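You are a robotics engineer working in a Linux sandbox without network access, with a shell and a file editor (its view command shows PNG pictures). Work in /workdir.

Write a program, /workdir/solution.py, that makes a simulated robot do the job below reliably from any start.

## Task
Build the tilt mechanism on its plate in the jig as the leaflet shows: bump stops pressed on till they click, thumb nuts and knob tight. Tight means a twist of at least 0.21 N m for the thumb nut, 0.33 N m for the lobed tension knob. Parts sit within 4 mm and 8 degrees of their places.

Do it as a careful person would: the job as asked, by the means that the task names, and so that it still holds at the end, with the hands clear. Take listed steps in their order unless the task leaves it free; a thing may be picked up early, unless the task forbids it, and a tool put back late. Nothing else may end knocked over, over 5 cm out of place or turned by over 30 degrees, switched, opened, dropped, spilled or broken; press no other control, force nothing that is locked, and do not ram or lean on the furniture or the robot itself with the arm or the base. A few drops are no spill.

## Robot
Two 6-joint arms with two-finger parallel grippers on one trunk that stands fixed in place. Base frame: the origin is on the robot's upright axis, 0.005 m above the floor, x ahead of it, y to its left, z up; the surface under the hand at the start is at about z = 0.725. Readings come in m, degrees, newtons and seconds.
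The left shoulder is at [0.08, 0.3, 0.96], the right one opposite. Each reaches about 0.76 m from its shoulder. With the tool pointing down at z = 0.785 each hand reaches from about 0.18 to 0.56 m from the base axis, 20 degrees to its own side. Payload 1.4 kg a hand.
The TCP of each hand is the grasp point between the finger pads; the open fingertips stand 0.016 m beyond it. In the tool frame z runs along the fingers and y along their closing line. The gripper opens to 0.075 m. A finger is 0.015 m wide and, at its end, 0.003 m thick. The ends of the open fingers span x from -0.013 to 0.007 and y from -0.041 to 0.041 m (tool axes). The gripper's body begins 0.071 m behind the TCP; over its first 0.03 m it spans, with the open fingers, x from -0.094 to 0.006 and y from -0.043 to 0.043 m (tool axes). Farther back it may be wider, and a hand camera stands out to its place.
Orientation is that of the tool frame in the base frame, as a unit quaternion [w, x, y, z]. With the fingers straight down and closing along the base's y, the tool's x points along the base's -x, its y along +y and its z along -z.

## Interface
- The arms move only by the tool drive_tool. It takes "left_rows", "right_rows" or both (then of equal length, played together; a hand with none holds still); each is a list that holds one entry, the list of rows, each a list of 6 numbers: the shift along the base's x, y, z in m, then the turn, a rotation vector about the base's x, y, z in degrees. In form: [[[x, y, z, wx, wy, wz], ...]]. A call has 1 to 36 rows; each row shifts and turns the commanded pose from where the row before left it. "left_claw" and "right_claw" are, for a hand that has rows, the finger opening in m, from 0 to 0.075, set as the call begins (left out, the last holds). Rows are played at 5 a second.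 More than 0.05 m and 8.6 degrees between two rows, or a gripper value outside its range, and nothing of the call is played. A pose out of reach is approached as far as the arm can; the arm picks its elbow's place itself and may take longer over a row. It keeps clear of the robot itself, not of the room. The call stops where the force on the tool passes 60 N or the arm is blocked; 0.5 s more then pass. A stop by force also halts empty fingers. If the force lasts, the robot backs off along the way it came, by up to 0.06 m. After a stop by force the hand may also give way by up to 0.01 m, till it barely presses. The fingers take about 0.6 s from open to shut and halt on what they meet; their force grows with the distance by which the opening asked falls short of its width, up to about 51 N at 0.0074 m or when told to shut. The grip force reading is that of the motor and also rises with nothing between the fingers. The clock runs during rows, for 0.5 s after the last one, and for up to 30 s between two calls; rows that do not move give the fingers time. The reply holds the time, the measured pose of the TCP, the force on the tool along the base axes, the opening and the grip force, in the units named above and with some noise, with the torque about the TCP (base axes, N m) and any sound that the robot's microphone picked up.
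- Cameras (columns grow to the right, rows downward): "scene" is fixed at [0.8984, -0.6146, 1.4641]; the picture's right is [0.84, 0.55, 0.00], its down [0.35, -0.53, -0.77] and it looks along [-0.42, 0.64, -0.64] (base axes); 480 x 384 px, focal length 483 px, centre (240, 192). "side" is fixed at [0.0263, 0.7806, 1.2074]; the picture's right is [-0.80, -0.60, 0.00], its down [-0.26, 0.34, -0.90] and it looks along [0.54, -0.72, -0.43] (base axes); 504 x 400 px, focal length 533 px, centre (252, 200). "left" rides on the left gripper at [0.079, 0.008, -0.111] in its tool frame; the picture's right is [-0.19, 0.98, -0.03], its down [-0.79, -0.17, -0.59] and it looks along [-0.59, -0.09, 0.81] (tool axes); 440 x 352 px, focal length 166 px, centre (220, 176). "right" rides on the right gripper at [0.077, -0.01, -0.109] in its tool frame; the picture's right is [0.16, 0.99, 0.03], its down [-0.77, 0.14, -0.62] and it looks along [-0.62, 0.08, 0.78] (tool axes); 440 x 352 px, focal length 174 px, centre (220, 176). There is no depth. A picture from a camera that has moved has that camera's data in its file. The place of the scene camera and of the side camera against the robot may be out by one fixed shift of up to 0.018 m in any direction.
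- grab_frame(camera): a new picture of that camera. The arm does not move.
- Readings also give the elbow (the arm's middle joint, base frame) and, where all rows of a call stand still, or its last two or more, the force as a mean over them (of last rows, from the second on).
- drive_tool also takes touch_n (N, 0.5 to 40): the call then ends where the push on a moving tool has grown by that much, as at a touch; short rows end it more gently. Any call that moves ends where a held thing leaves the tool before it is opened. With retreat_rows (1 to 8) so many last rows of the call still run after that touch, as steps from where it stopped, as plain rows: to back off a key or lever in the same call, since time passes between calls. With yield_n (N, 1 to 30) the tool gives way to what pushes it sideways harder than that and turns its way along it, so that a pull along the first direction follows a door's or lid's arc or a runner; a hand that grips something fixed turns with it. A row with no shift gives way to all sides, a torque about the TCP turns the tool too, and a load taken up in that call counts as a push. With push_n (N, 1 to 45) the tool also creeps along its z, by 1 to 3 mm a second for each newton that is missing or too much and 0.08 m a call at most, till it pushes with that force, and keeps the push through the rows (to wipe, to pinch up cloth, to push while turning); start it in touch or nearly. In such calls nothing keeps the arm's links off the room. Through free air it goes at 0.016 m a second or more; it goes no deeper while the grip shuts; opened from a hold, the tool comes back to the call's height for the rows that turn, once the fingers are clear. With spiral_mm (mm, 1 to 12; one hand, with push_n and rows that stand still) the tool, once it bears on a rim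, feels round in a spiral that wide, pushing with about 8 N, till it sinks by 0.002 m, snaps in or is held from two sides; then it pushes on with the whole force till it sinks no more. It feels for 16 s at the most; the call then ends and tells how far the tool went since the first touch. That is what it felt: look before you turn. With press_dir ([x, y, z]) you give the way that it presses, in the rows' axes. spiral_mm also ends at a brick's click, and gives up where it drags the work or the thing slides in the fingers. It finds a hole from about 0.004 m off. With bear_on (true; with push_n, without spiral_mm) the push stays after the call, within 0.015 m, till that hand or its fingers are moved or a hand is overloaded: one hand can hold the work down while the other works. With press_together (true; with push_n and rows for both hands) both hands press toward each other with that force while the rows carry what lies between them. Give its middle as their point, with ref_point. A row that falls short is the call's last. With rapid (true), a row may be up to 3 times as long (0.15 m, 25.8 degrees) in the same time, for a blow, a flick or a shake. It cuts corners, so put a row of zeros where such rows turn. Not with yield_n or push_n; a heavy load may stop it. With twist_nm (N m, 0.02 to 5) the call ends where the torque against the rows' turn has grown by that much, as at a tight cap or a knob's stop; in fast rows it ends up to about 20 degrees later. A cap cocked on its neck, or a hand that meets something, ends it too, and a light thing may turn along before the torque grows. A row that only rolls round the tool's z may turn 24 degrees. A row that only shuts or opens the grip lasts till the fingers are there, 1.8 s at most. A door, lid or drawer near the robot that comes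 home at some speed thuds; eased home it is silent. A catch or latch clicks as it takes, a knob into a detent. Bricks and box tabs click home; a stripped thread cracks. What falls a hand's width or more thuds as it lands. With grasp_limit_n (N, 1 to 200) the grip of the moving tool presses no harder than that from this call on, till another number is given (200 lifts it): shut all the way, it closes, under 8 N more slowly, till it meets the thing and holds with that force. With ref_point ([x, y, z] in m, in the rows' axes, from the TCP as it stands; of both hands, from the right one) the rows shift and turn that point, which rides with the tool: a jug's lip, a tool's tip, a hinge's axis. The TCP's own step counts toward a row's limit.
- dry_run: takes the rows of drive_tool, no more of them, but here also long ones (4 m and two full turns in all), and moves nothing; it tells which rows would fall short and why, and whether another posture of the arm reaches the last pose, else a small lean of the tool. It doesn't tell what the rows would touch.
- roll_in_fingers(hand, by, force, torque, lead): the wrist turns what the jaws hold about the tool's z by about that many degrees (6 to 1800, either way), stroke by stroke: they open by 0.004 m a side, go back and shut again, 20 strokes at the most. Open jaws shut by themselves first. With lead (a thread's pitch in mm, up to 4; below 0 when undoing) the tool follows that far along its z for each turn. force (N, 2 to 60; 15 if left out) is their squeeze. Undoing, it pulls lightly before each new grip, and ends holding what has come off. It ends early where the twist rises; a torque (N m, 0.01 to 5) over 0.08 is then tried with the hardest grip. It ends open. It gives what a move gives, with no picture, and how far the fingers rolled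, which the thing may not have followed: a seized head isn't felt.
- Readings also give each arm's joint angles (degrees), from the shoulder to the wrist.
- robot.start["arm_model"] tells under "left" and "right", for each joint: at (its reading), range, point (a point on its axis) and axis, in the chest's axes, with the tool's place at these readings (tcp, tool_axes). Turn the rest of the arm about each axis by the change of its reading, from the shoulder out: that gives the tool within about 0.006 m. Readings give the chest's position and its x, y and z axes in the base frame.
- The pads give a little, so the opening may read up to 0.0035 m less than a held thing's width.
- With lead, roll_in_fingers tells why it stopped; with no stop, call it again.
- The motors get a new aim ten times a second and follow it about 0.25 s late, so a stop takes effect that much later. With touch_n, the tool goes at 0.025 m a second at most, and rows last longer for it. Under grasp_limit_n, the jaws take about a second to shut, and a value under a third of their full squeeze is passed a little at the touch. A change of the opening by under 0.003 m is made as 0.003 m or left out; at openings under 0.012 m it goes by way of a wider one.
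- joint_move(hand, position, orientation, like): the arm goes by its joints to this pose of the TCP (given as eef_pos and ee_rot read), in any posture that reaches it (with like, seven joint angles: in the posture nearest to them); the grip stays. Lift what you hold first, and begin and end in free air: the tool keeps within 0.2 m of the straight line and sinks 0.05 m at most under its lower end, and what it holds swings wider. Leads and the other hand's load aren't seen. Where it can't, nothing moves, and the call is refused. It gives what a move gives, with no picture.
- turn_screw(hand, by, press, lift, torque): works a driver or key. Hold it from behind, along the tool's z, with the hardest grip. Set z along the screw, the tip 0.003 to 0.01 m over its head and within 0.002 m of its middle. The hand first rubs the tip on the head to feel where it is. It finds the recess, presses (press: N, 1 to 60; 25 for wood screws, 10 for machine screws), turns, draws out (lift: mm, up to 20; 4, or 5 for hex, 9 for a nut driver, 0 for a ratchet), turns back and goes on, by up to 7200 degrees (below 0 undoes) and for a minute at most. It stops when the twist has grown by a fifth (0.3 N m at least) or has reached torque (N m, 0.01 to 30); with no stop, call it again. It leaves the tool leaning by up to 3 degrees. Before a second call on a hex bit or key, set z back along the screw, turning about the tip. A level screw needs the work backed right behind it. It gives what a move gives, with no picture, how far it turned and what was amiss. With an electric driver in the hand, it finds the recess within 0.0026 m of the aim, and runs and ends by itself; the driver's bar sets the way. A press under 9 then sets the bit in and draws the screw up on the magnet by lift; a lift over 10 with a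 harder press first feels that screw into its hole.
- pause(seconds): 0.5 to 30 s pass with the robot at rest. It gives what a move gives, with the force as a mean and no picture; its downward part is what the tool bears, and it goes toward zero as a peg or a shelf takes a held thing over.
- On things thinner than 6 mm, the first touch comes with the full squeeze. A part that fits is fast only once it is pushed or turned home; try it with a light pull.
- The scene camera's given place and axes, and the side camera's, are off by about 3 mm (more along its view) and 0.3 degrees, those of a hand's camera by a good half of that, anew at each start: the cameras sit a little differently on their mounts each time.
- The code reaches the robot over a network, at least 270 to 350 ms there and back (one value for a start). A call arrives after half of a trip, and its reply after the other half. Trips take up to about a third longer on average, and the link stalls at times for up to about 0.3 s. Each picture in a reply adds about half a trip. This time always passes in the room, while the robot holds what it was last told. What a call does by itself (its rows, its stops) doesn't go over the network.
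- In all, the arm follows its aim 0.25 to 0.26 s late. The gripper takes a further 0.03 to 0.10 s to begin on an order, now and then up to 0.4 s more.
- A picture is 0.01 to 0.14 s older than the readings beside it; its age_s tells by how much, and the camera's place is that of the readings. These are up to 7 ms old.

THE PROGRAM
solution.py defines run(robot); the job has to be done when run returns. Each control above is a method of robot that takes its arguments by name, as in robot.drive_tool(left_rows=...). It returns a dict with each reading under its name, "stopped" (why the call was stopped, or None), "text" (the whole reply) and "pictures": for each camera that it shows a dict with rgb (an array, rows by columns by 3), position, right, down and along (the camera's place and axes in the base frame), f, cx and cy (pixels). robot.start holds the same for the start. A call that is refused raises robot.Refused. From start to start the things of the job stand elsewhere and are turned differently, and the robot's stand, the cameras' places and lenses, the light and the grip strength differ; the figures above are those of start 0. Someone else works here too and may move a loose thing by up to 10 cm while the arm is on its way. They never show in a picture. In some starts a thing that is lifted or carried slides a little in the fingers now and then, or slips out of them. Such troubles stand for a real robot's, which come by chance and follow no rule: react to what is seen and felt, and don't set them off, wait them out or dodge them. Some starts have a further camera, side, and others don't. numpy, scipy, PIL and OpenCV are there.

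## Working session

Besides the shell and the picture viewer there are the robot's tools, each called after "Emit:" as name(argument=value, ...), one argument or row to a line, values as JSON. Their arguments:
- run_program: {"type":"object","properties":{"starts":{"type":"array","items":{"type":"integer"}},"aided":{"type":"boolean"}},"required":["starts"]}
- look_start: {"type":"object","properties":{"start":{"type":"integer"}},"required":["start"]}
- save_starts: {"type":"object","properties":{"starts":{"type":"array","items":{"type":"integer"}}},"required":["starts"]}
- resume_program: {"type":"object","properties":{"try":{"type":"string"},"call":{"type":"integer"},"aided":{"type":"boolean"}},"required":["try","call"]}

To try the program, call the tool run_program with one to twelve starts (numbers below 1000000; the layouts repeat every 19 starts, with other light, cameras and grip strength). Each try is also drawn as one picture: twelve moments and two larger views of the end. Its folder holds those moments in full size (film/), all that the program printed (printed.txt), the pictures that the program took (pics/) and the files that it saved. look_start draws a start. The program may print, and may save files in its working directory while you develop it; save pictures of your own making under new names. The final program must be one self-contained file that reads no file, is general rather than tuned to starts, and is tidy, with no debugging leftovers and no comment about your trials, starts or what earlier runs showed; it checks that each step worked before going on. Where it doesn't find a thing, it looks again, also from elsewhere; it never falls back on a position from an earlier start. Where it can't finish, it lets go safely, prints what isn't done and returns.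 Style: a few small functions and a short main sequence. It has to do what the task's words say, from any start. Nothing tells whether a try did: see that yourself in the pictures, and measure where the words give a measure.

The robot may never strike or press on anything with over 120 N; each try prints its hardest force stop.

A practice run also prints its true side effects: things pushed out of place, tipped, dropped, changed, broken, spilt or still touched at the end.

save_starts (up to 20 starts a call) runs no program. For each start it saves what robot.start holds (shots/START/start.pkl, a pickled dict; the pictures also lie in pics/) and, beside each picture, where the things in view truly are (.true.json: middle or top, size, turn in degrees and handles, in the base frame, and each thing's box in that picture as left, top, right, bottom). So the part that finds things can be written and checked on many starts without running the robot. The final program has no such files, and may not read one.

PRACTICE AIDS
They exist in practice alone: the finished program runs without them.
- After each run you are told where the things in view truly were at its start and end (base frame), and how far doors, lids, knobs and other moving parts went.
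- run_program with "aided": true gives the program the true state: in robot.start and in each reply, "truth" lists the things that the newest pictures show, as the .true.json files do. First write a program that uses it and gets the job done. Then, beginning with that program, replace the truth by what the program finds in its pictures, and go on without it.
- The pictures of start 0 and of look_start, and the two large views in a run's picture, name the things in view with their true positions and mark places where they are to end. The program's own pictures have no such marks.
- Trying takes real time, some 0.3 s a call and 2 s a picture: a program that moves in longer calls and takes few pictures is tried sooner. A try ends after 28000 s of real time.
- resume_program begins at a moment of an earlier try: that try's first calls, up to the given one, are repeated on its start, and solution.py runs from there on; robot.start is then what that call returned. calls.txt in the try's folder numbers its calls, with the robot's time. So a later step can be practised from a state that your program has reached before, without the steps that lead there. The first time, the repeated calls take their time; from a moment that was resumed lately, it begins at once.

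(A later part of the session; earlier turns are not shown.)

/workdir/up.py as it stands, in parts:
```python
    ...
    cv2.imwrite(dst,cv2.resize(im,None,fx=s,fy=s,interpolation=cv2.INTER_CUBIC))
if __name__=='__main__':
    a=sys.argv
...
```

Emit:
run_program(
  starts=[0],
  aided=true,
)

```text
start 0: the program ran to its end; ended at 34 s after 22 calls; force stops 0; side effects: none; picture: runs/003_start0/film.png
truly, at the start (base frame, m): saddle bush middle [0.404, 0.287, 0.736], turned 99.0 degrees; saddle bush middle [0.613, 0.298, 0.748], turned 118.0 degrees; pivot pin middle [0.484, 0.367, 0.756], turned -86.0 degrees; small spring middle [0.414, 0.116, 0.733], turned 56.0 degrees; height lever rod middle [0.547, 0.428, 0.756], turned -86.0 degrees; spacer sleeve middle [0.539, 0.275, 0.752], turned 7.0 degrees; spacer sleeve middle [0.512, 0.227, 0.752], turned 34.0 degrees; spacer sleeve middle [0.614, 0.24, 0.752], turned 105.0 degrees; spacer sleeve middle [0.662, 0.148, 0.752], turned 53.0 degrees; mechanism cover middle [0.562, -0.205, 0.764], turned 79.0 degrees; tension spring middle [0.713, -0.093, 0.757], turned 16.0 degrees; thrust disc middle [0.65, -0.146, 0.747], turned -86.0 degrees; bump stop middle [0.483, 0.219, 0.745], turned -157.0 degrees; bump stop middle [0.431, 0.075, 0.745], turned -132.0 degrees; thumb nut middle [0.431, -0.151, 0.732], turned -64.0 degrees; thumb nut middle [0.444, -0.073, 0.744], turned 139.0 degrees
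truly, at the end (base frame, m): saddle bush middle [0.404, 0.287, 0.736], turned 99.0 degrees; saddle bush middle [0.613, 0.298, 0.748], turned 118.0 degrees; pivot pin middle [0.484, 0.367, 0.756], turned -86.0 degrees; small spring middle [0.414, 0.116, 0.733], turned 56.0 degrees; height lever rod middle [0.547, 0.428, 0.756], turned -86.0 degrees; spacer sleeve middle [0.539, 0.275, 0.752], turned 7.0 degrees; spacer sleeve middle [0.512, 0.227, 0.752], turned 34.0 degrees; spacer sleeve middle [0.614, 0.24, 0.752], turned 105.0 degrees; spacer sleeve middle [0.662, 0.148, 0.752], turned 53.0 degrees; mechanism cover middle [0.562, -0.205, 0.764], turned 79.0 degrees; tension spring middle [0.713, -0.093, 0.757], turned 16.0 degrees; thrust disc middle [0.65, -0.146, 0.747], turned -86.0 degrees; bump stop middle [0.483, 0.219, 0.745], turned -157.0 degrees; bump stop middle [0.431, 0.075, 0.745], turned -132.0 degrees; thumb nut middle [0.431, -0.151, 0.732], turned -64.0 degrees; thumb nut middle [0.444, -0.073, 0.744], turned 139.0 degrees
1.0]
left_elbow: [0.055, 0.297, 1.2229]
right_eef_pos: [0.5493, -0.1614, 0.9256]
right_ee_rot: [0.127, -0.001, 0.992, 0.0]
right_force: [-1.0, -1.1, -0.1]
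right_ft_torque: [0.02, -0.03, 0.04]
right_gripper_width: 0.0749
right_grip_force: 0.1
right_joint angles: [15.8, 63.9, 0.0, 18.2, 83.9, 94.0, 15.2]
right_elbow: [0.307, -0.2302, 1.0761]
right hand out of reach, approached as far as the arm can: row 4 (row 4: joint 4 at its end (1 is at the shoulder); short by 0.025 m and 0.0 degrees)
right joints allow a turn about the tool's z of: [0.0, -40.0]
chest position: [-0.0001, -0.0001, 0.96]
chest axes: [[1.0, 0.0, 0.0], [0.0, 1.0, 0.0], [0.0, 0.0, 1.0]]
grab 0.4678359031677246 taken
GO right [0.68 0.03 0.86] real 1.36 []
t: 28.6
left_eef_pos: [0.1969, 0.4226, 0.9767]
left_ee_rot: [-0.069, 0.001, 0.998, -0.001]
left_force: [1.1, -0.2, 1.0]
left_mean force: [0.84, -0.14, 0.53]
left_ft_torque: [-0.05, -0.03, 0.01]
left_gripper_width: 0.0749
left_grip_force: 0.1
left_joint angles: [-31.1, -5.6, 0.0, 112.5, 79.9, 94.0, -31.0]
left_elbow: [0.055, 0.297, 1.2229]
right_eef_pos: [0.529, -0.1621, 0.8508]
right_ee_rot: [0.12, -0.001, 0.993, -0.001]
right_force: [3.1, 1.0, 0.3]
right_mean force: [6.72, 1.66, -0.1]
right_ft_torque: [0.05, 0.05, 0.03]
right_gripper_width: 0.0749
right_grip_force: 0.0
right_joint angles: [16.3, 50.8, 0.0, 60.2, 55.7, 94.0, 15.8]
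right_elbow: [0.2762, -0.2371, 1.1272]
right joints allow a turn about the tool's z of: [100.0, -140.0]
chest position: [-0.0001, -0.0001, 0.96]
chest axes: [[1.0, 0.0, 0.0], [0.0, 1.0, 0.0], [0.0, 0.0, 1.0]]
grab 0.5392119884490967 taken
GO right [ 0.35 -0.35  0.98] real 3.45 []
t: 34.0
left_eef_pos: [0.1969, 0.4226, 0.9767]
left_ee_rot: [-0.069, 0.001, 0.998, -0.001]
left_force: [1.0, 0.0, 0.1]
left_mean force: [0.89, 0.1, 0.56]
left_ft_torque: [0.01, -0.03, -0.02]
left_gripper_width: 0.0749
left_grip_force: 0.0
left_joint angles: [-31.1, -5.6, 0.0, 112.5, 79.9, 94.0, -31.0]
left_elbow: [0.055, 0.297, 1.2229]
right_eef_pos: [0.201, -0.5406, 0.9732]
right_ee_rot: [-0.091, 0.002, 0.996, -0.003]
right_force: [-1.7, 0.0, -0.2]
right_mean force: [-1.91, 2.41, -1.6]
right_ft_torque: [-0.03, -0.04, -0.05]
right_gripper_width: 0.0749
right_grip_force: 0.0
right_joint angles: [-48.2, 12.8, 0.0, 94.4, 79.5, 98.1, -47.4]
right_elbow: [0.1119, -0.3591, 1.217]
right joints allow a turn about the tool's z of: [170.0, -70.0]
chest position: [-0.0001, -0.0001, 0.96]
chest axes: [[1.0, 0.0, 0.0], [0.0, 1.0, 0.0], [0.0, 0.0, 1.0]]
```

```bash
cd /workdir; ls runs/003_start0 runs/003_start0/*/ | head -70; head -c 3000 runs/003_start0/printed.txt; grep -E "^GO|out of reach" runs/003_start0/printed.txt; cat runs/003_start0/calls.txt | cut -c1-200 | head
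```

```text
runs/003_start0:
calls.txt
film
film.png
pics
printed.txt
solution.py

runs/003_start0/film/:
00_0s.png
01_5s.png
02_5s.png
03_12s.png
04_12s.png
05_19s.png
06_19s.png
07_24s.png
08_24s.png
09_34s.png
10_34s.png
11_34s.png

runs/003_start0/pics/:
000_left.json
000_left.png
000_right.json
000_right.png
000_scene.json
000_scene.png
000_side.json
000_side.png
002_left.json
002_left.png
005_left.json
005_left.png
007_left.json
007_left.png
009_left.json
009_left.png
012_left.json
012_left.png
014_left.json
014_left.png
018_right.json
018_right.png
021_right.json
021_right.png
023_right.json
023_right.png
025_right.json
025_right.png
/workdir/runs/003_start0 ['.link', 'solution.py', 'printed.txt', 'pics'] ['Refused', 'start']
GO left [0.7  0.22 0.93] real 1.83 []
t: 2.7
left_eef_pos: [0.5758, 0.2471, 0.9691]
left_ee_rot: [0.185, -0.003, 0.983, -0.004]
left_force: [-0.9, 0.2, 0.2]
left_ft_torque: [-0.08, -0.5, -0.02]
left_gripper_width: 0.0749
left_grip_force: 0.1
left_joint angles: [5.9, 60.6, 0.0, 14.9, 83.2, 91.7, 5.9]
left_elbow: [0.3091, 0.274, 1.0901]
left hand out of reach, approached as far as the arm can: row 10 (row 10: joint 4 at its end (1 is at the shoulder); short by 0.027 m and 1.0 degrees)
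right_eef_pos: [0.3799, -0.4395, 0.9507]
right_ee_rot: [0.004, 0.001, 1.0, -0.006]
right_force: [0.0, 0.4, -0.7]
right_ft_torque: [-0.02, -0.02, -0.03]
right_gripper_width: 0.0749
right_grip_force: 0.1
right_joint angles: [-20.7, 25.8, 0.0, 79.4, 74.2, 90.6, -20.7]
right_elbow: [0.1858, -0.348, 1.1982]
left joints allow a turn about the tool's z of: [120.0, -110.0]
chest position: [-0.0001, -0.0001, 0.96]
chest axes: [[1.0, 0.0, 0.0], [0.0, 1.0, 0.0], [0.0, 0.0, 1.0]]
grab 0.515815019607544 taken
GO left [0.68 0.22 0.86] real 1.38 []
t: 5.0
left_eef_pos: [0.5374, 0.2464, 0.8913]
left_ee_rot: [0.141, 0.001, 0.99, 0.0]
left_force: [2.0, -0.1, -0.1]
left_mean force: [4.07, 0.27, -0.12]
left_ft_torque: [-0.04, 0.03, -0.04]
left_gripper_width: 0.0749
left_grip_force: 0.0
left_joint angles: [6.4, 44.2, 0.0, 63.0, 56.7, 91.7, 6.1]
left_elbow: [0.263, 0.277, 1.1492]
right_eef_pos: [0.38, -0.4395, 0.9507]
right_ee_rot: [0.004, 0.001, 1.0, -0.006]
right_force: [0.5, 0.4, -0.5]
right_mean force: [-0.19, -0.2, -0.12]
right_ft_torque: [-0.02, 0.01, -0.01]
right_gripper_width: 0.0749
right_grip_force: 0.1
right_joint angles: [-20.7, 25.8, 0.0, 79.4, 74.2, 90.6, -20.7]
right_elbow: [0.1858, -0.348, 1.1982]
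left joints allow a turn about the tool's z of: [130.0, -110.0]
chest position: [-0.0001, -0.0001, 0.96]
chest axes: [[1.0, 0.0, 0.0], [0.0, 1.0, 0.0], [0.0, 0.0, 1.0]]
grab 0.593113899230957 taken
GO left [0.7  0.13 0.93] real 1.14 []
t: 7.2
left_eef_pos: [0.5643, 0.1735, 0.9533]
left_ee_rot: [0.173, 0.001, 0.985, -0.008]
left_force: [-1.3, 0.1, 0.4]
left_ft_torque: [-0.13, -0.34, -0.02]
left_gripper_width: 0.0749
left_grip_force: 0.1
left_joint angles: [14.2, 61.8, 0.0, 16.1, 82.5, 93.9, 13.5]
left_elbow: [0.305, 0.238, 1.085]
left hand out of reach, approached as far as the arm can: row 4 (row 4: joint 4 at its end (1 is at the shoulder); short by 0.024 m and 0.0 degrees)
right_eef_pos: [0.3799, -0.4395, 0.9507]
right_ee_rot: [0.004, 0.001, 1.0, -0.006]
right_force: [-0.8, -1.1, -0.4]
right_ft_torque: [0.01, -0.02, 0.03]
right_gripper_width: 0.0749
right_grip_force: 0.0
right_joint angles: [-20.7, 25.8, 0.0, 79.4, 74.2, 90.6, -20.7]
right_elbow: [0.1858, -0.348, 1.1982]
left joints allow a turn about the tool's z of: [30.0, 0.0]
chest position: [-0.0001, -0.0001, 0.96]
chest axes: [[1.0, 0.0, 0.0], [0.0, 1.0, 0.0], [0.0, 0.0, 1.0]]
grab 0.5353209972381592 taken
GO left [0.68 0.13 0.86]GO left [0.7  0.22 0.93] real 1.83 []
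left hand out of reach, approached as far as the arm can: row 10 (row 10: joint 4 at its end (1 is at the shoulder); short by 0.027 m and 1.0 degrees)
GO left [0.68 0.22 0.86] real 1.38 []
GO left [0.7  0.13 0.93] real 1.14 []
left hand out of reach, approached as far as the arm can: row 4 (row 4: joint 4 at its end (1 is at the shoulder); short by 0.024 m and 0.0 degrees)
GO left [0.68 0.13 0.86] real 1.28 []
GO left [0.7  0.05 0.93] real 1.14 []
left hand out of reach, approached as far as the arm can: row 3 (row 3: joint 4 at its end (1 is at the shoulder); short by 0.007 m and 0.0 degrees)
GO left [0.68 0.05 0.86] real 1.29 []
GO left [0.35 0.35 0.98] real 2.98 []
GO right [ 0.7  -0.05  0.93] real 1.98 []
right hand out of reach, approached as far as the arm can: row 10 (row 10: joint 4 at its end (1 is at the shoulder); short by 0.018 m and 1.0 degrees)
GO right [ 0.68 -0.05  0.86] real 1.26 []
GO right [0.7  0.03 0.93] real 1.19 []
right hand out of reach, approached as far as the arm can: row 4 (row 4: joint 4 at its end (1 is at the shoulder); short by 0.025 m and 0.0 degrees)
GO right [0.68 0.03 0.86] real 1.36 []
GO right [ 0.35 -0.35  0.98] real 3.45 []
1 2.7 s drive_tool
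2 3.0 s grab_frame
3 5.0 s drive_tool
4 5.4 s grab_frame
5 7.2 s drive_tool
6 7.5 s grab_frame
7 9.5 s drive_tool
8 9.8 s grab_frame
9 11.6 s drive_tool
10 11.9 s grab_frame
```

```bash
cd /workdir; cat > mont.py <<'E'
import sys,cv2,numpy as np,os
def mont(files,dst,cols=2,s=2.0,box=None,labels=True):
    ims=[]
    for f in files:
        im=cv2.imread(f) if isinstance(f,str) else f
        if box: im=im[box[1]:box[3],box[0]:box[2]]
        im=cv2.resize(im,None,fx=s,fy=s,interpolation=cv2.INTER_CUBIC)
        if labels and isinstance(f,str): cv2.putText(im,os.path.basename(f)[:-4],(4,16),0,0.55,(0,255,255),1)
        ims.append(im)
    H=max(i.shape[0] for i in ims);W=max(i.shape[1] for i in ims)
    ims=[cv2.copyMakeBorder(i,0,H-i.shape[0],0,W-i.shape[1],0) for i in ims]
    while len(ims)%cols: ims.append(ims[0]*0)
    cv2.imwrite(dst,np.vstack([np.hstack(ims[i:i+cols]) for i in range(0,len(ims),cols)]))
if __name__=='__main__':
    import argparse
    p=argparse.ArgumentParser();p.add_argument('files',nargs='+');p.add_argument('-c',type=int,default=2);p.add_argument('-s',type=float,default=2);p.add_argument('-o',default='/workdir/tmp/a.png');p.add_argument('-b',type=int,nargs=4)
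    a=p.parse_args();mont(a.files,a.o,a.c,a.s,a.b)
E
python3 mont.py runs/003_start0/pics/{007,014}_left.png -c 2 -s 2
```

```text
(no output)
```

View /workdir/tmp/a.png

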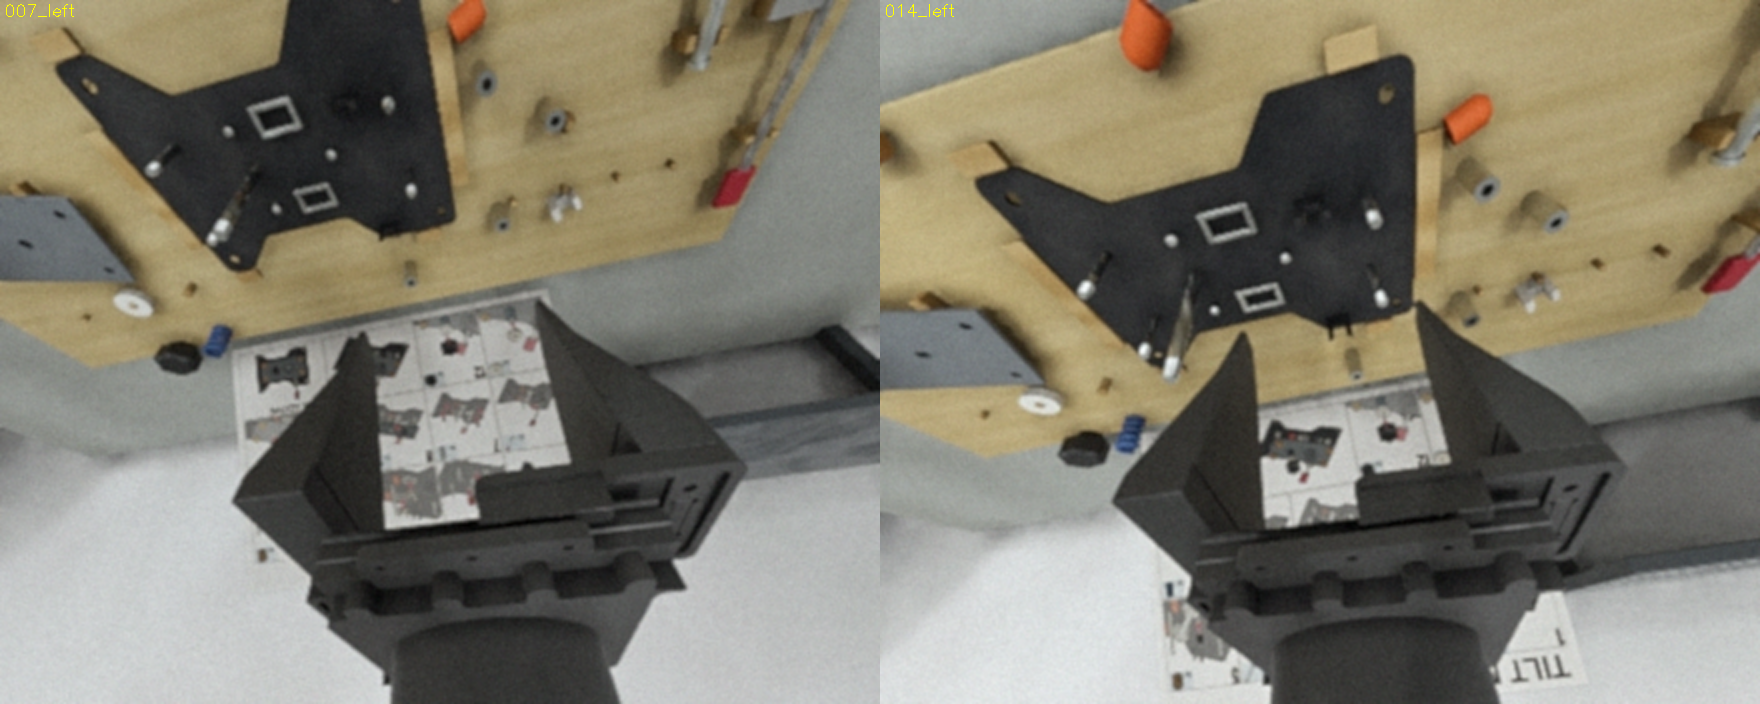

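```bash
cd /workdir; mkdir -p dev; cat > dev/kin.py <<'E'
import numpy as np
from scipy.spatial.transform import Rotation as Rot
def rz(a): return Rot.from_euler('z',a,degrees=True).as_matrix()
def ry(a): return Rot.from_euler('y',a,degrees=True).as_matrix()
def rx(a): return Rot.from_euler('x',a,degrees=True).as_matrix()
DOWN=np.diag([-1.,1,-1])
def tool(yaw,lean,side=0):
    "yaw: heading of the hand; lean: fingers point forward by so many degrees"
    return rz(yaw)@rx(side)@ry(-lean)@DOWN
LO=np.array([-148,-88,2,-88,2,-118.]);HI=np.array([173,118,175,88,178,118.])
L1,L2,B2,L3,L4,OFF=0.264,np.hypot(.245,.06),np.arctan2(.06,.245),0.0740,0.1670,0.044
def ik(h,p,R):
    s=1 if h=='left' else -1
    W=np.asarray(p)-R[:,2]*L4-R[:,0]*OFF-[0.06,0.3*s,0.96]
    az=np.arctan2(W[1],W[0]); c,sn=np.cos(az),np.sin(az)
    Q=np.array([[c,sn,0],[-sn,c,0],[0,0,1]])@R
    z=Q[:,2]; n=np.hypot(z[0],z[2]); u=np.array([z[0],z[2]])/n
    a=np.arctan2(u[0],u[1])%(2*np.pi)
    q5=np.arctan2(z[1],n)
    x0=np.array([u[1],0,-u[0]]); y0=np.cross(z,x0)
    q6=np.arctan2(Q[:,0]@y0,Q[:,0]@x0)
    r,hh=np.hypot(W[0],W[1])-0.02-L3*u[0],W[2]-L3*u[1]
    d=np.hypot(r,hh); ce=(d*d-L1*L1-L2*L2)/(2*L1*L2)
    if abs(ce)>1: return None
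    e=np.arccos(ce); q2=np.arctan2(r,hh)-np.arctan2(L2*np.sin(e),L1+L2*np.cos(e)); q3=e+B2
    q=np.degrees([-s*az,q2,q3,a-q2-q3,np.pi/2-s*q5,s*-q6])
    return q
def margin(h,p,R):
    q=ik(h,p,R)
    if q is None: return -99
    return min(np.min(q-LO),np.min(HI-q),q[2]-np.degrees(B2)-15)
def fk(model,q):
    R=np.array(model['tool_axes']).T; p=np.array(model['tcp'])
    for i in range(6,-1,-1):
        if i==2: continue
        Q=Rot.from_rotvec(np.array(model['axis'][i])*np.radians(q[i]-model['at'][i])).as_matrix()
        p=Q@(p-model['point'][i])+model['point'][i]; R=Q@R
    return p+[0,0,0.96],R
E
cat > tmp/t.py <<'E'
import sys;sys.path.insert(0,'dev')
from kin import *
import pickle
s=pickle.load(open('shots/0/start.pkl','rb'))
np.set_printoptions(precision=4,suppress=True,linewidth=150)
rng=np.random.default_rng(0)
for h in ('left','right'):
    for k in range(4):
        q=np.array([rng.uniform(-40,40),rng.uniform(10,60),0,rng.uniform(40,100),rng.uniform(0,80),rng.uniform(50,130),rng.uniform(-100,100)])
        p,R=fk(s['arm_model'][h],q); print(h,np.delete(q,2)-ik(h,p,R))
print('min lean to reach (margin>=3), z=0.76/0.83, yaw rel. radial')
for d in (0.45,0.5,0.53,0.56,0.59,0.62,0.65,0.68,0.71):
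  for z in (0.75,0.83):
    o=[]
    for yaw in (0,15,30,45,60,75,90,110):
        ls=[l for l in range(-60,91,2) if margin('left',[0.06+d,0.3,z],tool(yaw,l))>=3]
        o.append(f'{ls[0]:4d}..{ls[-1]:3d}' if ls else '    --   ')
    print(d,z,*o)
E
python3 tmp/t.py
```

```text
left [-0.0514  0.2511 -0.4161  0.1757 50.1676  0.0263]
left [-0.0293 -0.0042  0.1564 -0.1686 50.5262 -0.0339]
left [-0.0538  0.1158 -0.0876 -0.0384 58.1562 -0.0193]
left [-0.0288  0.2716 -0.4474  0.1779 27.3255  0.0076]
right [-0.0335  0.0068  0.1554 -0.1666 29.6733 -0.0336]
right [ 0.0022  0.0973 -0.0238 -0.0704  4.0559 -0.0012]
right [-0.0039  0.123  -0.0272 -0.0929 11.4466 -0.0063]
right [  0.0344   0.0365   0.0941  -0.1401 -43.6632   0.0321]
min lean to reach (margin>=3), z=0.76/0.83, yaw rel. radial
0.45 0.75   -8.. 70   -8.. 72  -10.. 78  -14.. 84  -22.. 88  -36.. 78  -58.. 56  -60.. 22
0.45 0.83   -4.. 78   -6.. 80   -6.. 82  -10.. 86  -16.. 90  -30.. 78  -56.. 56  -60.. 22
0.5 0.75    4.. 76    4.. 78    4.. 82    2.. 86   -2.. 90  -10.. 82  -34.. 52  -60.. 24
0.5 0.83    8.. 84    8.. 84    6.. 86    6.. 90    4.. 90   -2.. 82  -30.. 42  -60.. 18
0.53 0.75   12.. 80   12.. 82   12.. 84   12.. 88   12.. 90   12.. 78     --     -60..  8
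0.53 0.83   14.. 86   14.. 88   14.. 90   16.. 90   18.. 90   24.. 80     --     -60..  0
0.56 0.75   18.. 84   18.. 86   20.. 88   22.. 90   26.. 90     --        --     -60..-20
0.56 0.83   22.. 90   22.. 90   22.. 90   26.. 90   32.. 90     --        --     -60..-30
0.59 0.75   26.. 88   26.. 90   28.. 90   32.. 90   44.. 90     --        --        --   
0.59 0.83   28.. 90   28.. 90   30.. 90   36.. 90   48.. 90     --        --        --   
0.62 0.75   34.. 90   34.. 90   36.. 90   44.. 90   62.. 90     --        --        --   
0.62 0.83   36.. 90   36.. 90   38.. 90   46.. 90   64.. 90     --        --        --   
0.65 0.75   40.. 90   42.. 90   46.. 90   56.. 90     --        --        --        --   
0.65 0.83   42.. 90   44.. 90   48.. 90   56.. 90   78.. 90     --        --        --   
0.68 0.75   50.. 90   50.. 90   56.. 90   72.. 90     --        --        --        --   
0.68 0.83   50.. 90   52.. 90   56.. 90   68.. 90     --        --        --        --   
0.71 0.75   60.. 90   62.. 90   72.. 90     --        --        --        --        --   
0.71 0.83   60.. 90   62.. 90   68.. 90     --        --        --        --        --   
```

```bash
cd /workdir; sed -i 's|np.pi/2-s\*q5|np.pi/2+s*q5|' dev/kin.py; python3 tmp/t.py | head -4; cat > dev/util.py <<'E'
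import json,numpy as np,cv2,pickle
np.set_printoptions(precision=4,suppress=True,linewidth=170)
def loadpic(f):
    f=f[:-4] if f.endswith('.png') else f
    d=json.load(open(f+'.json')); d={k:(np.array(v) if isinstance(v,list) else v) for k,v in d.items()}
    d['rgb']=cv2.imread(f+'.png')[:,:,::-1].copy(); return d
def ray(p,u,v):
    d=p['along']+p['right']*(u-p['cx'])/p['f']+p['down']*(v-p['cy'])/p['f']; return d/np.linalg.norm(d)
def tri(obs):
    A=np.zeros((3,3));b=np.zeros(3)
    for p,u,v in obs:
        d=ray(p,u,v);M=np.eye(3)-np.outer(d,d);A+=M;b+=M@p['position']
    return np.linalg.solve(A,b)
def onz(p,u,v,z):
    d=ray(p,u,v);return p['position']+d*(z-p['position'][2])/d[2]
E
python3 - <<'E'
import sys;sys.path.insert(0,'/workdir/dev')
from util import *
a=loadpic('/workdir/shots/0/pics/000_scene');b=loadpic('/workdir/shots/0/pics/000_side')
for n,x,y in [('BR',(980,1000),(720,522)),('TR',(1380,800),(548,150)),('BL',(1168,592),(310,738)),('longtop',(803,585),(826,517)),('longfoot',(799,682),(824,650)),('b1',(336,1012),(1197,515)),('b2',(888,370),(525,1150)),('b3',(1202,457),(62,907))]:
    print(n,tri([(a,x[0]/3,x[1]/3),(b,y[0]/3,y[1]/3)]))
E
```

```text
left [-0.0514  0.2511 -0.4161  0.1757 -0.0444  0.0263]
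left [-0.0293 -0.0042  0.1564 -0.1686  0.0103 -0.0339]
left [-0.0538  0.1158 -0.0876 -0.0384 -0.0476 -0.0193]
left [-0.0288  0.2716 -0.4474  0.1779 -0.0256  0.0076]
BR [ 0.7497 -0.1201  0.7269]
TR [ 0.9053 -0.1166  0.9954]
BL [0.7196 0.294  0.7346]
longtop [0.5351 0.039  0.8359]
longfoot [0.5349 0.0392 0.7452]
b1 [ 0.4455 -0.3341  0.7358]
b2 [0.3866 0.4552 0.7397]
b3 [0.6813 0.4763 0.7396]
```

```bash
cd /workdir; cat > dev/rig0.py <<'E'
import numpy as np, time, pickle
from kin import *
class Rig:
    def __init__(s,robot):
        s.r=robot; s.last=robot.start; s.log=[('start',{k:v for k,v in robot.start.items() if k!='pictures'})]
    def pose(s,h):
        q=s.last[h+'_ee_rot']; return np.array(s.last[h+'_eef_pos']), Rot.from_quat([*q[1:],q[0]]).as_matrix()
    def call(s,name,**k):
        r=getattr(s.r,name)(**k)
        if 'left_eef_pos' in r: s.last=r
        s.log.append((name,k,{a:b for a,b in r.items() if a!='pictures'}))
        return r
    def go(s,h,p,R,claw=None,step=0.03,still=1,**kw):
        p0,R0=s.pose(h); d=np.array(p)-p0; w=Rot.from_matrix(R@R0.T).as_rotvec(degrees=True)
        n=min(34,int(max(np.linalg.norm(d)/step,np.linalg.norm(w)/7))+1)
        rows=[[*(d/n),*(w/n)]]*n+[[0]*6]*still
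        k={h+'_rows':[[list(map(float,x)) for x in rows]]}
        if claw is not None: k[h+'_claw']=claw
        r=s.call('drive_tool',**k,**kw)
        p1,R1=s.pose(h)
        print('go',h,np.round(p,3),'m%.0f'%margin(h,p,R),'err',np.round((p1-p)*1e3,1),np.round(Rot.from_matrix(R1@R.T).as_rotvec(degrees=True),1),'F',r[h+'_force'],r['stopped'],[l for l in r['text'].split('\n') if 'reach' in l])
        return r
    def rel(s,h,d,w=(0,0,0),n=1,still=0,**kw):
        rows=[[*(np.array(d)/n),*(np.array(w)/n)]]*n+[[0]*6]*still
        p0,R0=s.pose(h)
        r=s.call('drive_tool',**{h+'_rows':[[list(map(float,x)) for x in rows]]},**kw)
        p1,R1=s.pose(h)
        print('rel',h,np.round(np.array(d)*1e3,1),w,'moved',np.round((p1-p0)*1e3,1),np.round(Rot.from_matrix(R1@R0.T).as_rotvec(degrees=True),1),'F',r[h+'_force'],r['stopped'])
        return r
    def pic(s,c):
        r=s.call('grab_frame',camera=c); return r['pictures'][c]
    def save(s): pickle.dump(s.log,open('log.pkl','wb'))
E
cat > solution.py <<'E'
import sys; sys.path.insert(0,'/workdir/dev')
from rig0 import *
def run(robot):
    g=Rig(robot)
    h='left'
    g.go(h,[0.42,0.25,0.88],tool(0,10))
    for d in ([0,0,0],[0,0,0],[1,0,0],[1,0,0],[1,0,0],[1,0,0],[3,0,0],[-1,0,0],[-1,0,0],[-1,0,0],[-1,0,0],[-3,0,0],[0,1,0],[0,1,0],[0,1,0],[0,1,0],[0,3,0],[0,-1,0],[0,-1,0],[0,-1,0],[0,-3,0],[0,-3,0],[0,0,1],[0,0,1],[0,0,1],[0,0,3],[0,0,3],[0,0,-1],[0,0,-1],[0,0,-1],[0,0,-3],[0,0,-3],[0,0,-10],[0,0,10]):
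        g.rel(h,np.array(d)*1e-3)
    g.go(h,[0.55,0.25,0.95],tool(0,55))
    for y,yaw in ((0.24,0),(0.16,-5),(0.08,-10)):
        for z,lean in ((1.03,72),(0.95,66),(0.87,55)):
            R=tool(yaw,lean)
            x=0.85
            while margin(h,[x,y,z],R)<-5 or x>0.735+(z-0.725)*0.577-0.075: x-=0.005
            g.go(h,[x,y,z],R); g.pic(h)
    g.go(h,[0.55,0.25,0.95],tool(0,45))
    g.go(h,[0.35,0.4,0.95],tool(0,10))
    h='right'
    g.go(h,[0.55,-0.25,0.95],tool(0,55))
    for y,yaw in ((-0.08,5),(0.0,10)):
        for z,lean in ((1.03,72),(0.95,66),(0.87,55)):
            R=tool(yaw,lean)
            x=0.85
            while margin(h,[x,y,z],R)<-5 or x>0.745+(z-0.725)*0.577-0.075: x-=0.005
            g.go(h,[x,y,z],R); g.pic(h)
    g.save()
E
```

```text
(no output)
```

Emit:
run_program(
  starts=[0],
)

```text
start 0: the program ran to its end; ended at 86 s after 69 calls; force stops 0; side effects: none; picture: runs/004_start0/film.png
truly, at the start (base frame, m): saddle bush middle [0.404, 0.287, 0.736], turned 99.0 degrees; saddle bush middle [0.613, 0.298, 0.748], turned 118.0 degrees; pivot pin middle [0.484, 0.367, 0.756], turned -86.0 degrees; small spring middle [0.414, 0.116, 0.733], turned 56.0 degrees; height lever rod middle [0.547, 0.428, 0.756], turned -86.0 degrees; spacer sleeve middle [0.539, 0.275, 0.752], turned 7.0 degrees; spacer sleeve middle [0.512, 0.227, 0.752], turned 34.0 degrees; spacer sleeve middle [0.614, 0.24, 0.752], turned 105.0 degrees; spacer sleeve middle [0.662, 0.148, 0.752], turned 53.0 degrees; mechanism cover middle [0.562, -0.205, 0.764], turned 79.0 degrees; tension spring middle [0.713, -0.093, 0.757], turned 16.0 degrees; thrust disc middle [0.65, -0.146, 0.747], turned -86.0 degrees; bump stop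 middle [0.483, 0.219, 0.745], turned -157.0 degrees; bump stop middle [0.431, 0.075, 0.745], turned -132.0 degrees; thumb nut middle [0.431, -0.151, 0.732], turned -64.0 degrees; thumb nut middle [0.444, -0.073, 0.744], turned 139.0 degrees
truly, at the end (base frame, m): saddle bush middle [0.404, 0.287, 0.736], turned 99.0 degrees; saddle bush middle [0.613, 0.298, 0.748], turned 118.0 degrees; pivot pin middle [0.484, 0.367, 0.756], turned -86.0 degrees; small spring middle [0.414, 0.116, 0.733], turned 56.0 degrees; height lever rod middle [0.547, 0.428, 0.756], turned -86.0 degrees; spacer sleeve middle [0.539, 0.275, 0.752], turned 7.0 degrees; spacer sleeve middle [0.512, 0.227, 0.752], turned 34.0 degrees; spacer sleeve middle [0.614, 0.24, 0.752], turned 105.0 degrees; spacer sleeve middle [0.662, 0.148, 0.752], turned 53.0 degrees; mechanism cover middle [0.562, -0.205, 0.764], turned 79.0 degrees; tension spring middle [0.713, -0.093, 0.757], turned 16.0 degrees; thrust disc middle [0.65, -0.146, 0.747], turned -86.0 degrees; bump stop middle [0.483, 0.219, 0.745], turned -157.0 degrees; bump stop middle [0.431, 0.075, 0.745], turned -132.0 degrees; thumb nut middle [0.431, -0.151, 0.732], turned -64.0 degrees; thumb nut middle [0.444, -0.073, 0.744], turned 139.0 degrees
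0.5, -0.9] None
rel left [ 0.  0. -1.] (0, 0, 0) moved [ 0.  -0.3  0.2] [0. 0. 0.] F [2.9, -0.1, 0.5] None
rel left [ 0.  0. -1.] (0, 0, 0) moved [-0.3  0.1 -0.7] [-0.   0.1 -0. ] F [1.3, 0.0, -0.1] None
rel left [ 0.  0. -1.] (0, 0, 0) moved [-0.2  0.2 -1.3] [0. 0. 0.] F [2.2, -0.4, 0.3] None
rel left [ 0.  0. -3.] (0, 0, 0) moved [ 1.   0.2 -0.9] [ 0.  -0.3  0. ] F [1.5, 0.1, 0.8] None
rel left [ 0.  0. -3.] (0, 0, 0) moved [-0.5 -0.2 -2.9] [0. 0. 0.] F [2.0, -0.4, 1.3] None
rel left [  0.   0. -10.] (0, 0, 0) moved [ 0.6  0.3 -8.7] [-0.1 -0.3 -0. ] F [3.0, 0.4, 0.5] None
rel left [ 0.  0. 10.] (0, 0, 0) moved [-2.4  0.4  4.2] [0.1 0.9 0.1] F [0.4, 0.3, -1.5] None
go left [0.55 0.25 0.95] m65 err [ 3.2 -0.5  3. ] [-0.  -0.5 -0.2] F [-2.8, 0.2, -1.0] None []
go left [0.77 0.24 1.03] m-2 err [ 0.4 -0.8  4.5] [-0.1 -0.3  0.1] F [-4.5, 1.0, -1.3] None []
go left [0.775 0.24  0.95 ] m-1 err [-0.6  0.5 -2.7] [0.3 0.2 0. ] F [-6.3, -0.2, -0.6] None []
go left [0.74 0.24 0.87] m15 err [ 1.3  4.  -4.7] [0.2 0.1 0.1] F [15.4, -2.3, -1.6] None []
go left [0.755 0.16  1.03 ] m3 err [-1.2 -2.   8.4] [-0.6 -0.5  0.1] F [-4.1, 1.3, -0.2] None []
go left [0.765 0.16  0.95 ] m-4 err [-0.6 -2.2 -2.5] [ 0.5  0.2 -0.3] F [-2.9, 0.8, 0.2] None []
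go left [0.74 0.16 0.87] m3 err [ 1.8 -0.3  2.3] [-0.2 -0.3  0.1] F [-3.1, 0.7, 0.4] None []
go left [0.735 0.08  1.03 ] m1 err [-0.5  1.6 -8.9] [0.1 0.9 0.1] F [0.0, -0.2, -0.4] None []
go left [0.74 0.08 0.95] m2 err [-1.8  1.6  5.9] [ 0.2 -0.4  0.3] F [-13.8, 5.0, -1.4] None []
go left [0.72 0.08 0.87] m-1 err [ 2.  -0.5 -4.3] [ 0.1  0.3 -0.3] F [7.6, -3.1, -1.9] None []
go left [0.55 0.25 0.95] m69 err [-0.9 -1.6 -0.6] [-0.1  0.2  0.1] F [-1.7, -0.4, -1.2] None []
go left [0.35 0.4  0.95] m27 err [-0.3 -2.1 -0.1] [-0.2 -0.1  0.2] F [-0.1, 0.3, -1.6] None []
go right [ 0.55 -0.25  0.95] m65 err [ 0.6 -0.8  3.1] [-0.2 -0.2 -0.1] F [4.5, 0.9, 1.8] None []
go right [ 0.73 -0.08  1.03] m2 err [-1.2  0.1 -1.4] [0.2 0.  0.1] F [-8.0, -4.4, -3.2] None []
go right [ 0.74 -0.08  0.95] m-3 err [-1.1  2.6  1.1] [-0.3 -0.2 -0. ] F [-1.9, -0.9, -0.8] None []
go right [ 0.715 -0.08   0.87 ] m2 err [ 0.9 -0.9 -2.3] [-0.1  0.   0.2] F [2.0, 0.9, 0.8] None []
go right [0.7  0.   1.03] m-3 err [ 0.4 -1.   4. ] [ 0.7  0.3 -0.3] F [-6.5, -3.1, -0.8] None []
go right [0.705 0.    0.95 ] m-0 err [-2.1  0.8  0.7] [-0.5 -0.3  0.3] F [-1.9, 0.1, -0.3] None []
go right [0.68 0.   0.87] m3 err [ 0.8 -0.5 -4.2] [-0.1  0.  -0.1] F [-5.9, -2.3, -0.1] None []
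```

```bash
cd /workdir; head -30 runs/004_start0/printed.txt | cut -c1-120; ls runs/004_start0/pics/*.png | tr '\n' ' '; python3 - <<'E'
import sys,glob;sys.path.insert(0,'/workdir');from mont import *
fs=sorted(glob.glob('/workdir/runs/004_start0/pics/0[1-9]*.png'))
ims=[cv2.imread(f)[::-1,::-1][110:] for f in fs]
mont(ims,'/workdir/tmp/a.png',4,1.1)
E
```

```text
go left [0.42 0.25 0.88] m40 err [-0.6  0.3  1.2] [-0.1  0.  -0. ] F [0.1, -0.1, 0.3] None []
rel left [0. 0. 0.] (0, 0, 0) moved [ 0.   0.  -0.1] [0. 0. 0.] F [-1.1, 0.1, -0.8] None
rel left [0. 0. 0.] (0, 0, 0) moved [0. 0. 0.] [0. 0. 0.] F [-1.3, 0.5, 0.1] None
rel left [1. 0. 0.] (0, 0, 0) moved [ 0.   0.1 -0.2] [0. 0. 0.] F [-1.6, 0.8, 0.0] None
rel left [1. 0. 0.] (0, 0, 0) moved [ 1.5 -0.2  0.5] [-0.  -0.1  0.1] F [-3.1, 0.2, 0.0] None
rel left [1. 0. 0.] (0, 0, 0) moved [0.  0.1 0. ] [0. 0. 0.] F [-0.6, 0.7, -0.5] None
rel left [1. 0. 0.] (0, 0, 0) moved [ 1.9  0.2 -0.3] [ 0.  -0.1  0. ] F [-2.1, 0.0, 0.5] None
rel left [3. 0. 0.] (0, 0, 0) moved [ 3.4 -0.4 -0.2] [0. 0. 0.] F [-1.7, 0.6, -0.4] None
rel left [-1.  0.  0.] (0, 0, 0) moved [0.  0.  0.1] [0. 0. 0.] F [-2.3, 0.7, -0.2] None
rel left [-1.  0.  0.] (0, 0, 0) moved [-0.9  0.1 -0.8] [-0.   0.1 -0. ] F [-0.9, 0.1, 0.3] None
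rel left [-1.  0.  0.] (0, 0, 0) moved [-1.3 -0.2 -1.2] [-0.   0.2 -0. ] F [2.0, -0.2, 0.7] None
rel left [-1.  0.  0.] (0, 0, 0) moved [-1.  -0.3 -0.4] [ 0.   0.1 -0.1] F [1.8, 0.3, 0.0] None
rel left [-3.  0.  0.] (0, 0, 0) moved [-2.9 -0.1 -0.1] [ 0.1 -0.   0. ] F [2.6, 0.4, -0.8] None
rel left [0. 1. 0.] (0, 0, 0) moved [-0.4  0.8  0.4] [-0.1  0.   0.1] F [1.9, 0.0, 0.2] None
rel left [0. 1. 0.] (0, 0, 0) moved [-0.3  0.7 -0.8] [0.1 0.  0. ] F [1.9, -1.3, 0.1] None
rel left [0. 1. 0.] (0, 0, 0) moved [0.3 1.3 0. ] [0. 0. 0.] F [1.9, -1.2, -0.1] None
rel left [0. 1. 0.] (0, 0, 0) moved [0.  0.4 0.2] [0. 0. 0.] F [-0.8, -0.2, -0.9] None
rel left [0. 3. 0.] (0, 0, 0) moved [0.1 3.3 0.7] [ 0.1  0.  -0.1] F [1.1, -0.1, -0.8] None
rel left [ 0. -1.  0.] (0, 0, 0) moved [-0.1 -0.5 -0.5] [0. 0. 0.] F [0.9, -0.3, -0.1] None
rel left [ 0. -1.  0.] (0, 0, 0) moved [0.  0.  0.1] [0. 0. 0.] F [2.2, -0.8, 0.4] None
rel left [ 0. -1.  0.] (0, 0, 0) moved [-0.5 -1.8  0.3] [0. 0. 0.] F [0.6, 0.8, -1.4] None
rel left [ 0. -3.  0.] (0, 0, 0) moved [ 0. -2.  0.] [-0.1 -0.  -0. ] F [-0.1, 0.5, -0.1] None
rel left [ 0. -3.  0.] (0, 0, 0) moved [-0.4 -3.   0. ] [-0.1  0.  -0. ] F [-5.2, 1.2, -0.3] None
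rel left [0. 0. 1.] (0, 0, 0) moved [ 0.1 -0.4  0.5] [0. 0. 0.] F [-1.2, 0.8, -1.4] None
rel left [0. 0. 1.] (0, 0, 0) moved [ 0.4 -0.3  0.9] [-0.  -0.1  0. ] F [4.8, -1.5, -0.8] None
rel left [0. 0. 1.] (0, 0, 0) moved [-0.2 -0.8  0.7] [ 0.   0.1 -0. ] F [0.1, 0.6, -1.4] None
rel left [0. 0. 3.] (0, 0, 0) moved [0.1 0.5 2.9] [-0.   0.1 -0. ] F [0.2, -0.3, -1.8] None
rel left [0. 0. 3.] (0, 0, 0) moved [-0.2 -0.4  2.9] [ 0.  -0.1  0. ] F [0.8, -0.5, -0.9] None
rel left [ 0.  0. -1.] (0, 0, 0) moved [ 0.  -0.3  0.2] [0. 0. 0.] F [2.9, -0.1, 0.5] None
rel left [ 0.  0. -1.] (0, 0, 0) moved [-0.3  0.1 -0.7] [-0.   0.1 -0. ] F [1.3, 0.0, -0.1] None
runs/004_start0/pics/000_left.png runs/004_start0/pics/000_right.png runs/004_start0/pics/000_scene.png runs/004_start0/pics/000_side.png runs/004_start0/pics/046_left.png runs/004_start0/pics/048_left.png runs/004_start0/pics/050_left.png runs/004_start0/pics/053_left.png runs/004_start0/pics/055_left.png runs/004_start0/pics/057_left.png runs/004_start0/pics/060_left.png runs/004_start0/pics/062_left.png runs/004_start0/pics/064_left.png runs/004_start0/pics/071_right.png runs/004_start0/pics/073_right.png runs/004_start0/pics/076_right.png runs/004_start0/pics/078_right.png runs/004_start0/pics/081_right.png runs/004_start0/pics/083_right.png 
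```

View /workdir/tmp/a.png

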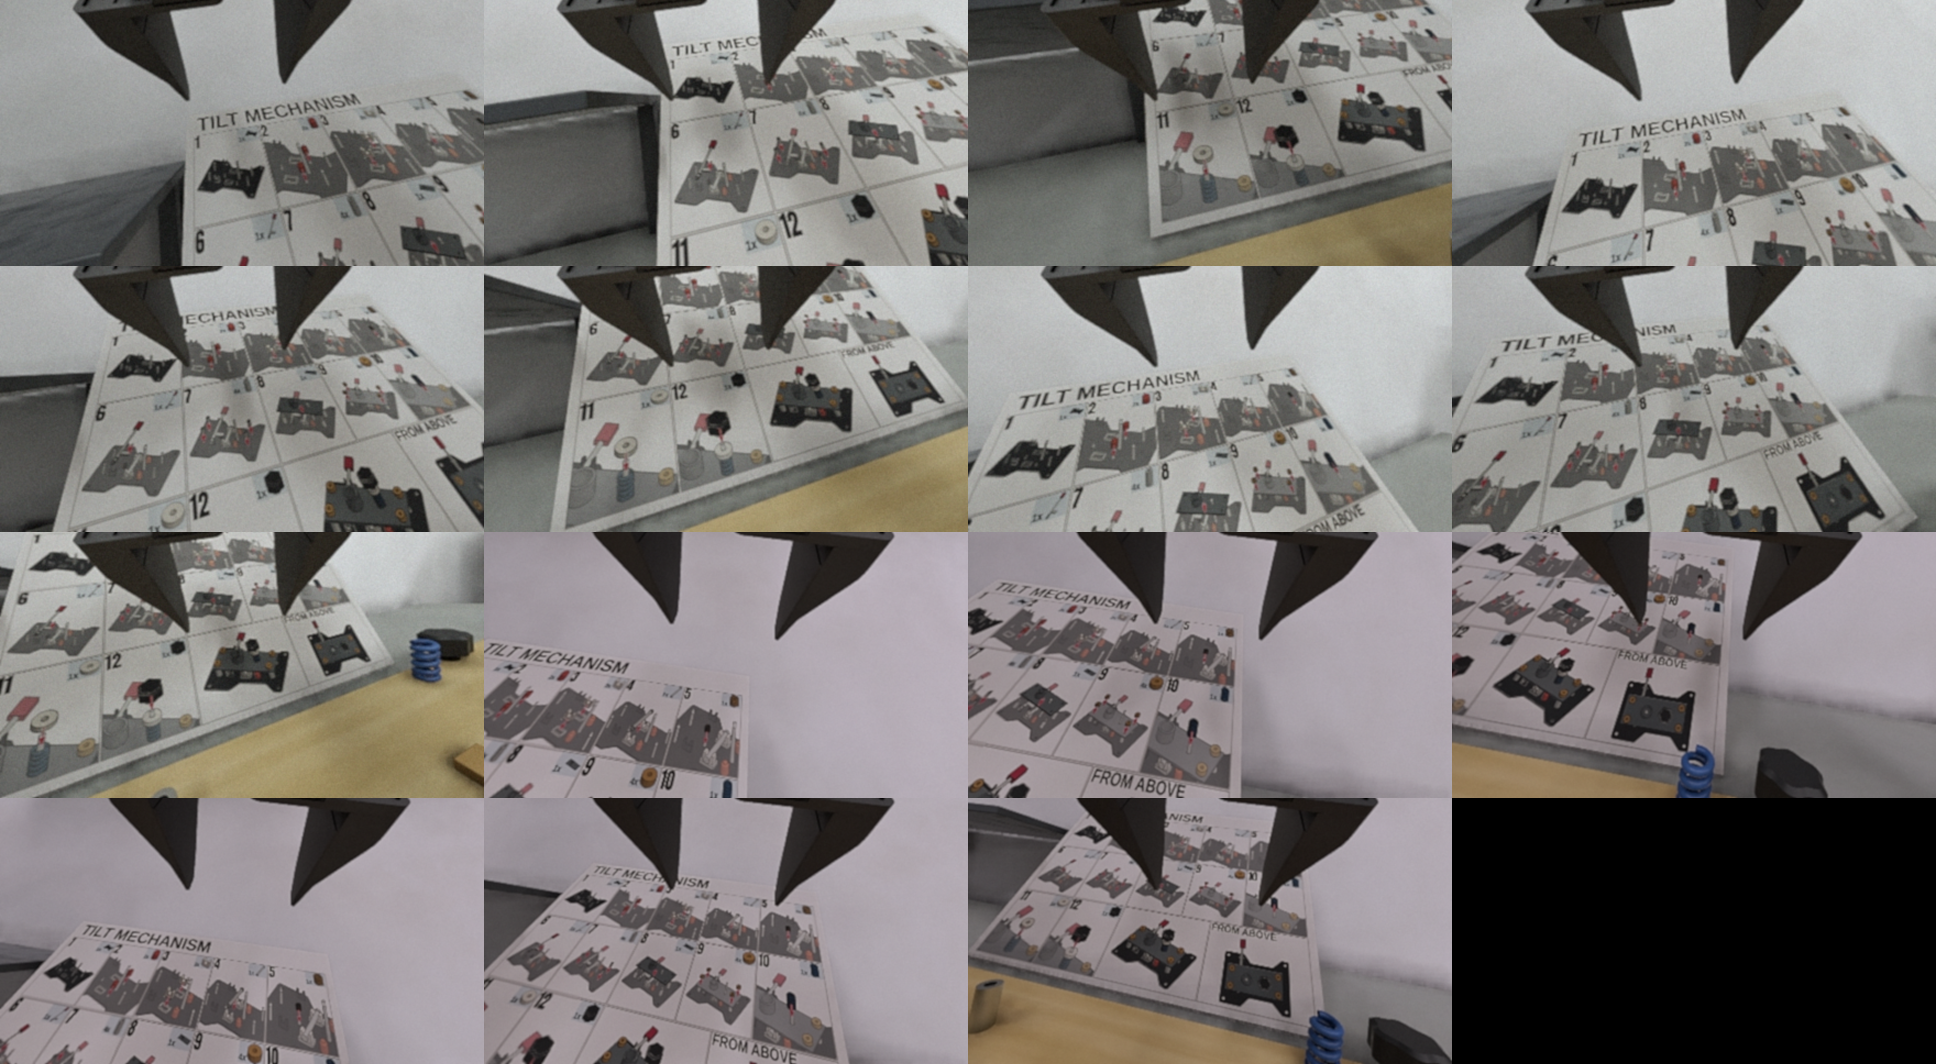

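```bash
cd /workdir; cat > tmp/sr.py <<'E'
import sys,glob;sys.path.insert(0,'/workdir/dev')
from util import *
W,H=1680,1240
BR=np.array([0.7497,-0.1201,0.7269]);TR=np.array([0.9053,-0.1166,0.9954]);BL=np.array([0.7196,0.294,0.7280])
TR=BR+(TR-BR)-((TR-BR)@(BL-BR))*(BL-BR)/((BL-BR)@(BL-BR));TL=TR+BL-BR
def proj(p,X):
    d=X-p['position'];return [p['cx']-.5+p['f']*(d@p['right'])/(d@p['along']),p['cy']-.5+p['f']*(d@p['down'])/(d@p['along'])]
src=np.float32([[0,0],[W,0],[W,H],[0,H]])
side=cv2.imread('shots/0/pics/000_side.png')
H0=cv2.getPerspectiveTransform(src,np.float32([[66,260],[548,150],[720,522],[310,738]])/3-.5)
ref=cv2.warpPerspective(side,H0,(W,H),flags=cv2.WARP_INVERSE_MAP|cv2.INTER_CUBIC)
sift=cv2.SIFT_create()
def g(im): return cv2.cvtColor(im,cv2.COLOR_BGR2GRAY)
def half(im): return cv2.resize(im,None,fx=.5,fy=.5,interpolation=cv2.INTER_AREA)
kr,dr=sift.detectAndCompute(half(g(ref)),None)
items=[]
for f in sorted(glob.glob('runs/004_start0/pics/0[1-9]*.png')):
    p=loadpic(f);im=cv2.imread(f)
    P=[TL*(1-a)*(1-b)+TR*a*(1-b)+BR*a*b+BL*(1-a)*b for a,b in((.3,.3),(.7,.3),(.7,.7),(.3,.7))]
    Hm=cv2.getPerspectiveTransform(np.float32([[.3*W,.3*H],[.7*W,.3*H],[.7*W,.7*H],[.3*W,.7*H]]),np.float32([proj(p,X) for X in P]))
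    w=cv2.warpPerspective(im,Hm,(W,H),flags=cv2.WARP_INVERSE_MAP|cv2.INTER_CUBIC)
    k,d=sift.detectAndCompute(half(g(w)),None)
    m=[a for a,b in cv2.BFMatcher().knnMatch(dr,d,k=2) if a.distance<.85*b.distance]
    A,inl=cv2.findHomography(np.float32([kr[a.queryIdx].pt for a in m])*2,np.float32([k[a.trainIdx].pt for a in m])*2,cv2.RANSAC,6)
    print(f,inl.sum())
    if inl.sum()<12: continue
    items.append([im,Hm@A,f])
    np.save('tmp/H_'+f[-13:-4].strip('/')+'.npy',Hm@A)
yy,xx=np.mgrid[:H,:W].astype(np.float32)
acc=np.zeros((H,W,3));ws=np.zeros((H,W))
for im,Hm,f in items:
    im=im.astype(np.float32); 
    mask=np.ones(im.shape[:2],np.float32); mask[140:]=0; mask[:2]=0;mask[:,:2]=0;mask[:,-2:]=0
    im/=np.percentile(im[:140].reshape(-1,3),85,axis=0)
    im=im+1.2*(im-cv2.GaussianBlur(im,(0,0),1.2))
    w=cv2.warpPerspective(im,Hm,(W,H),flags=cv2.WARP_INVERSE_MAP|cv2.INTER_LANCZOS4)
    mk=cv2.warpPerspective(mask,Hm,(W,H),flags=cv2.WARP_INVERSE_MAP)
    den=Hm[2,0]*xx+Hm[2,1]*yy+Hm[2,2]; J=np.abs(np.linalg.det(Hm)/den**3)
    wt=mk*(J*20)**5
    acc+=w*wt[...,None];ws+=wt
out=np.clip(acc/np.maximum(ws,1e-30)[...,None],0,1.1)/1.1
cv2.imwrite('leaflet.png',(out**0.8*255).astype(np.uint8))
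E
python3 tmp/sr.py
```

```text
runs/004_start0/pics/046_left.png 96
runs/004_start0/pics/048_left.png 131
runs/004_start0/pics/050_left.png 124
runs/004_start0/pics/053_left.png 125
runs/004_start0/pics/055_left.png 161
runs/004_start0/pics/057_left.png 130
runs/004_start0/pics/060_left.png 137
runs/004_start0/pics/062_left.png 151
runs/004_start0/pics/064_left.png 124
runs/004_start0/pics/071_right.png 120
runs/004_start0/pics/073_right.png 148
runs/004_start0/pics/076_right.png 122
runs/004_start0/pics/078_right.png 140
runs/004_start0/pics/081_right.png 167
runs/004_start0/pics/083_right.png 93
```

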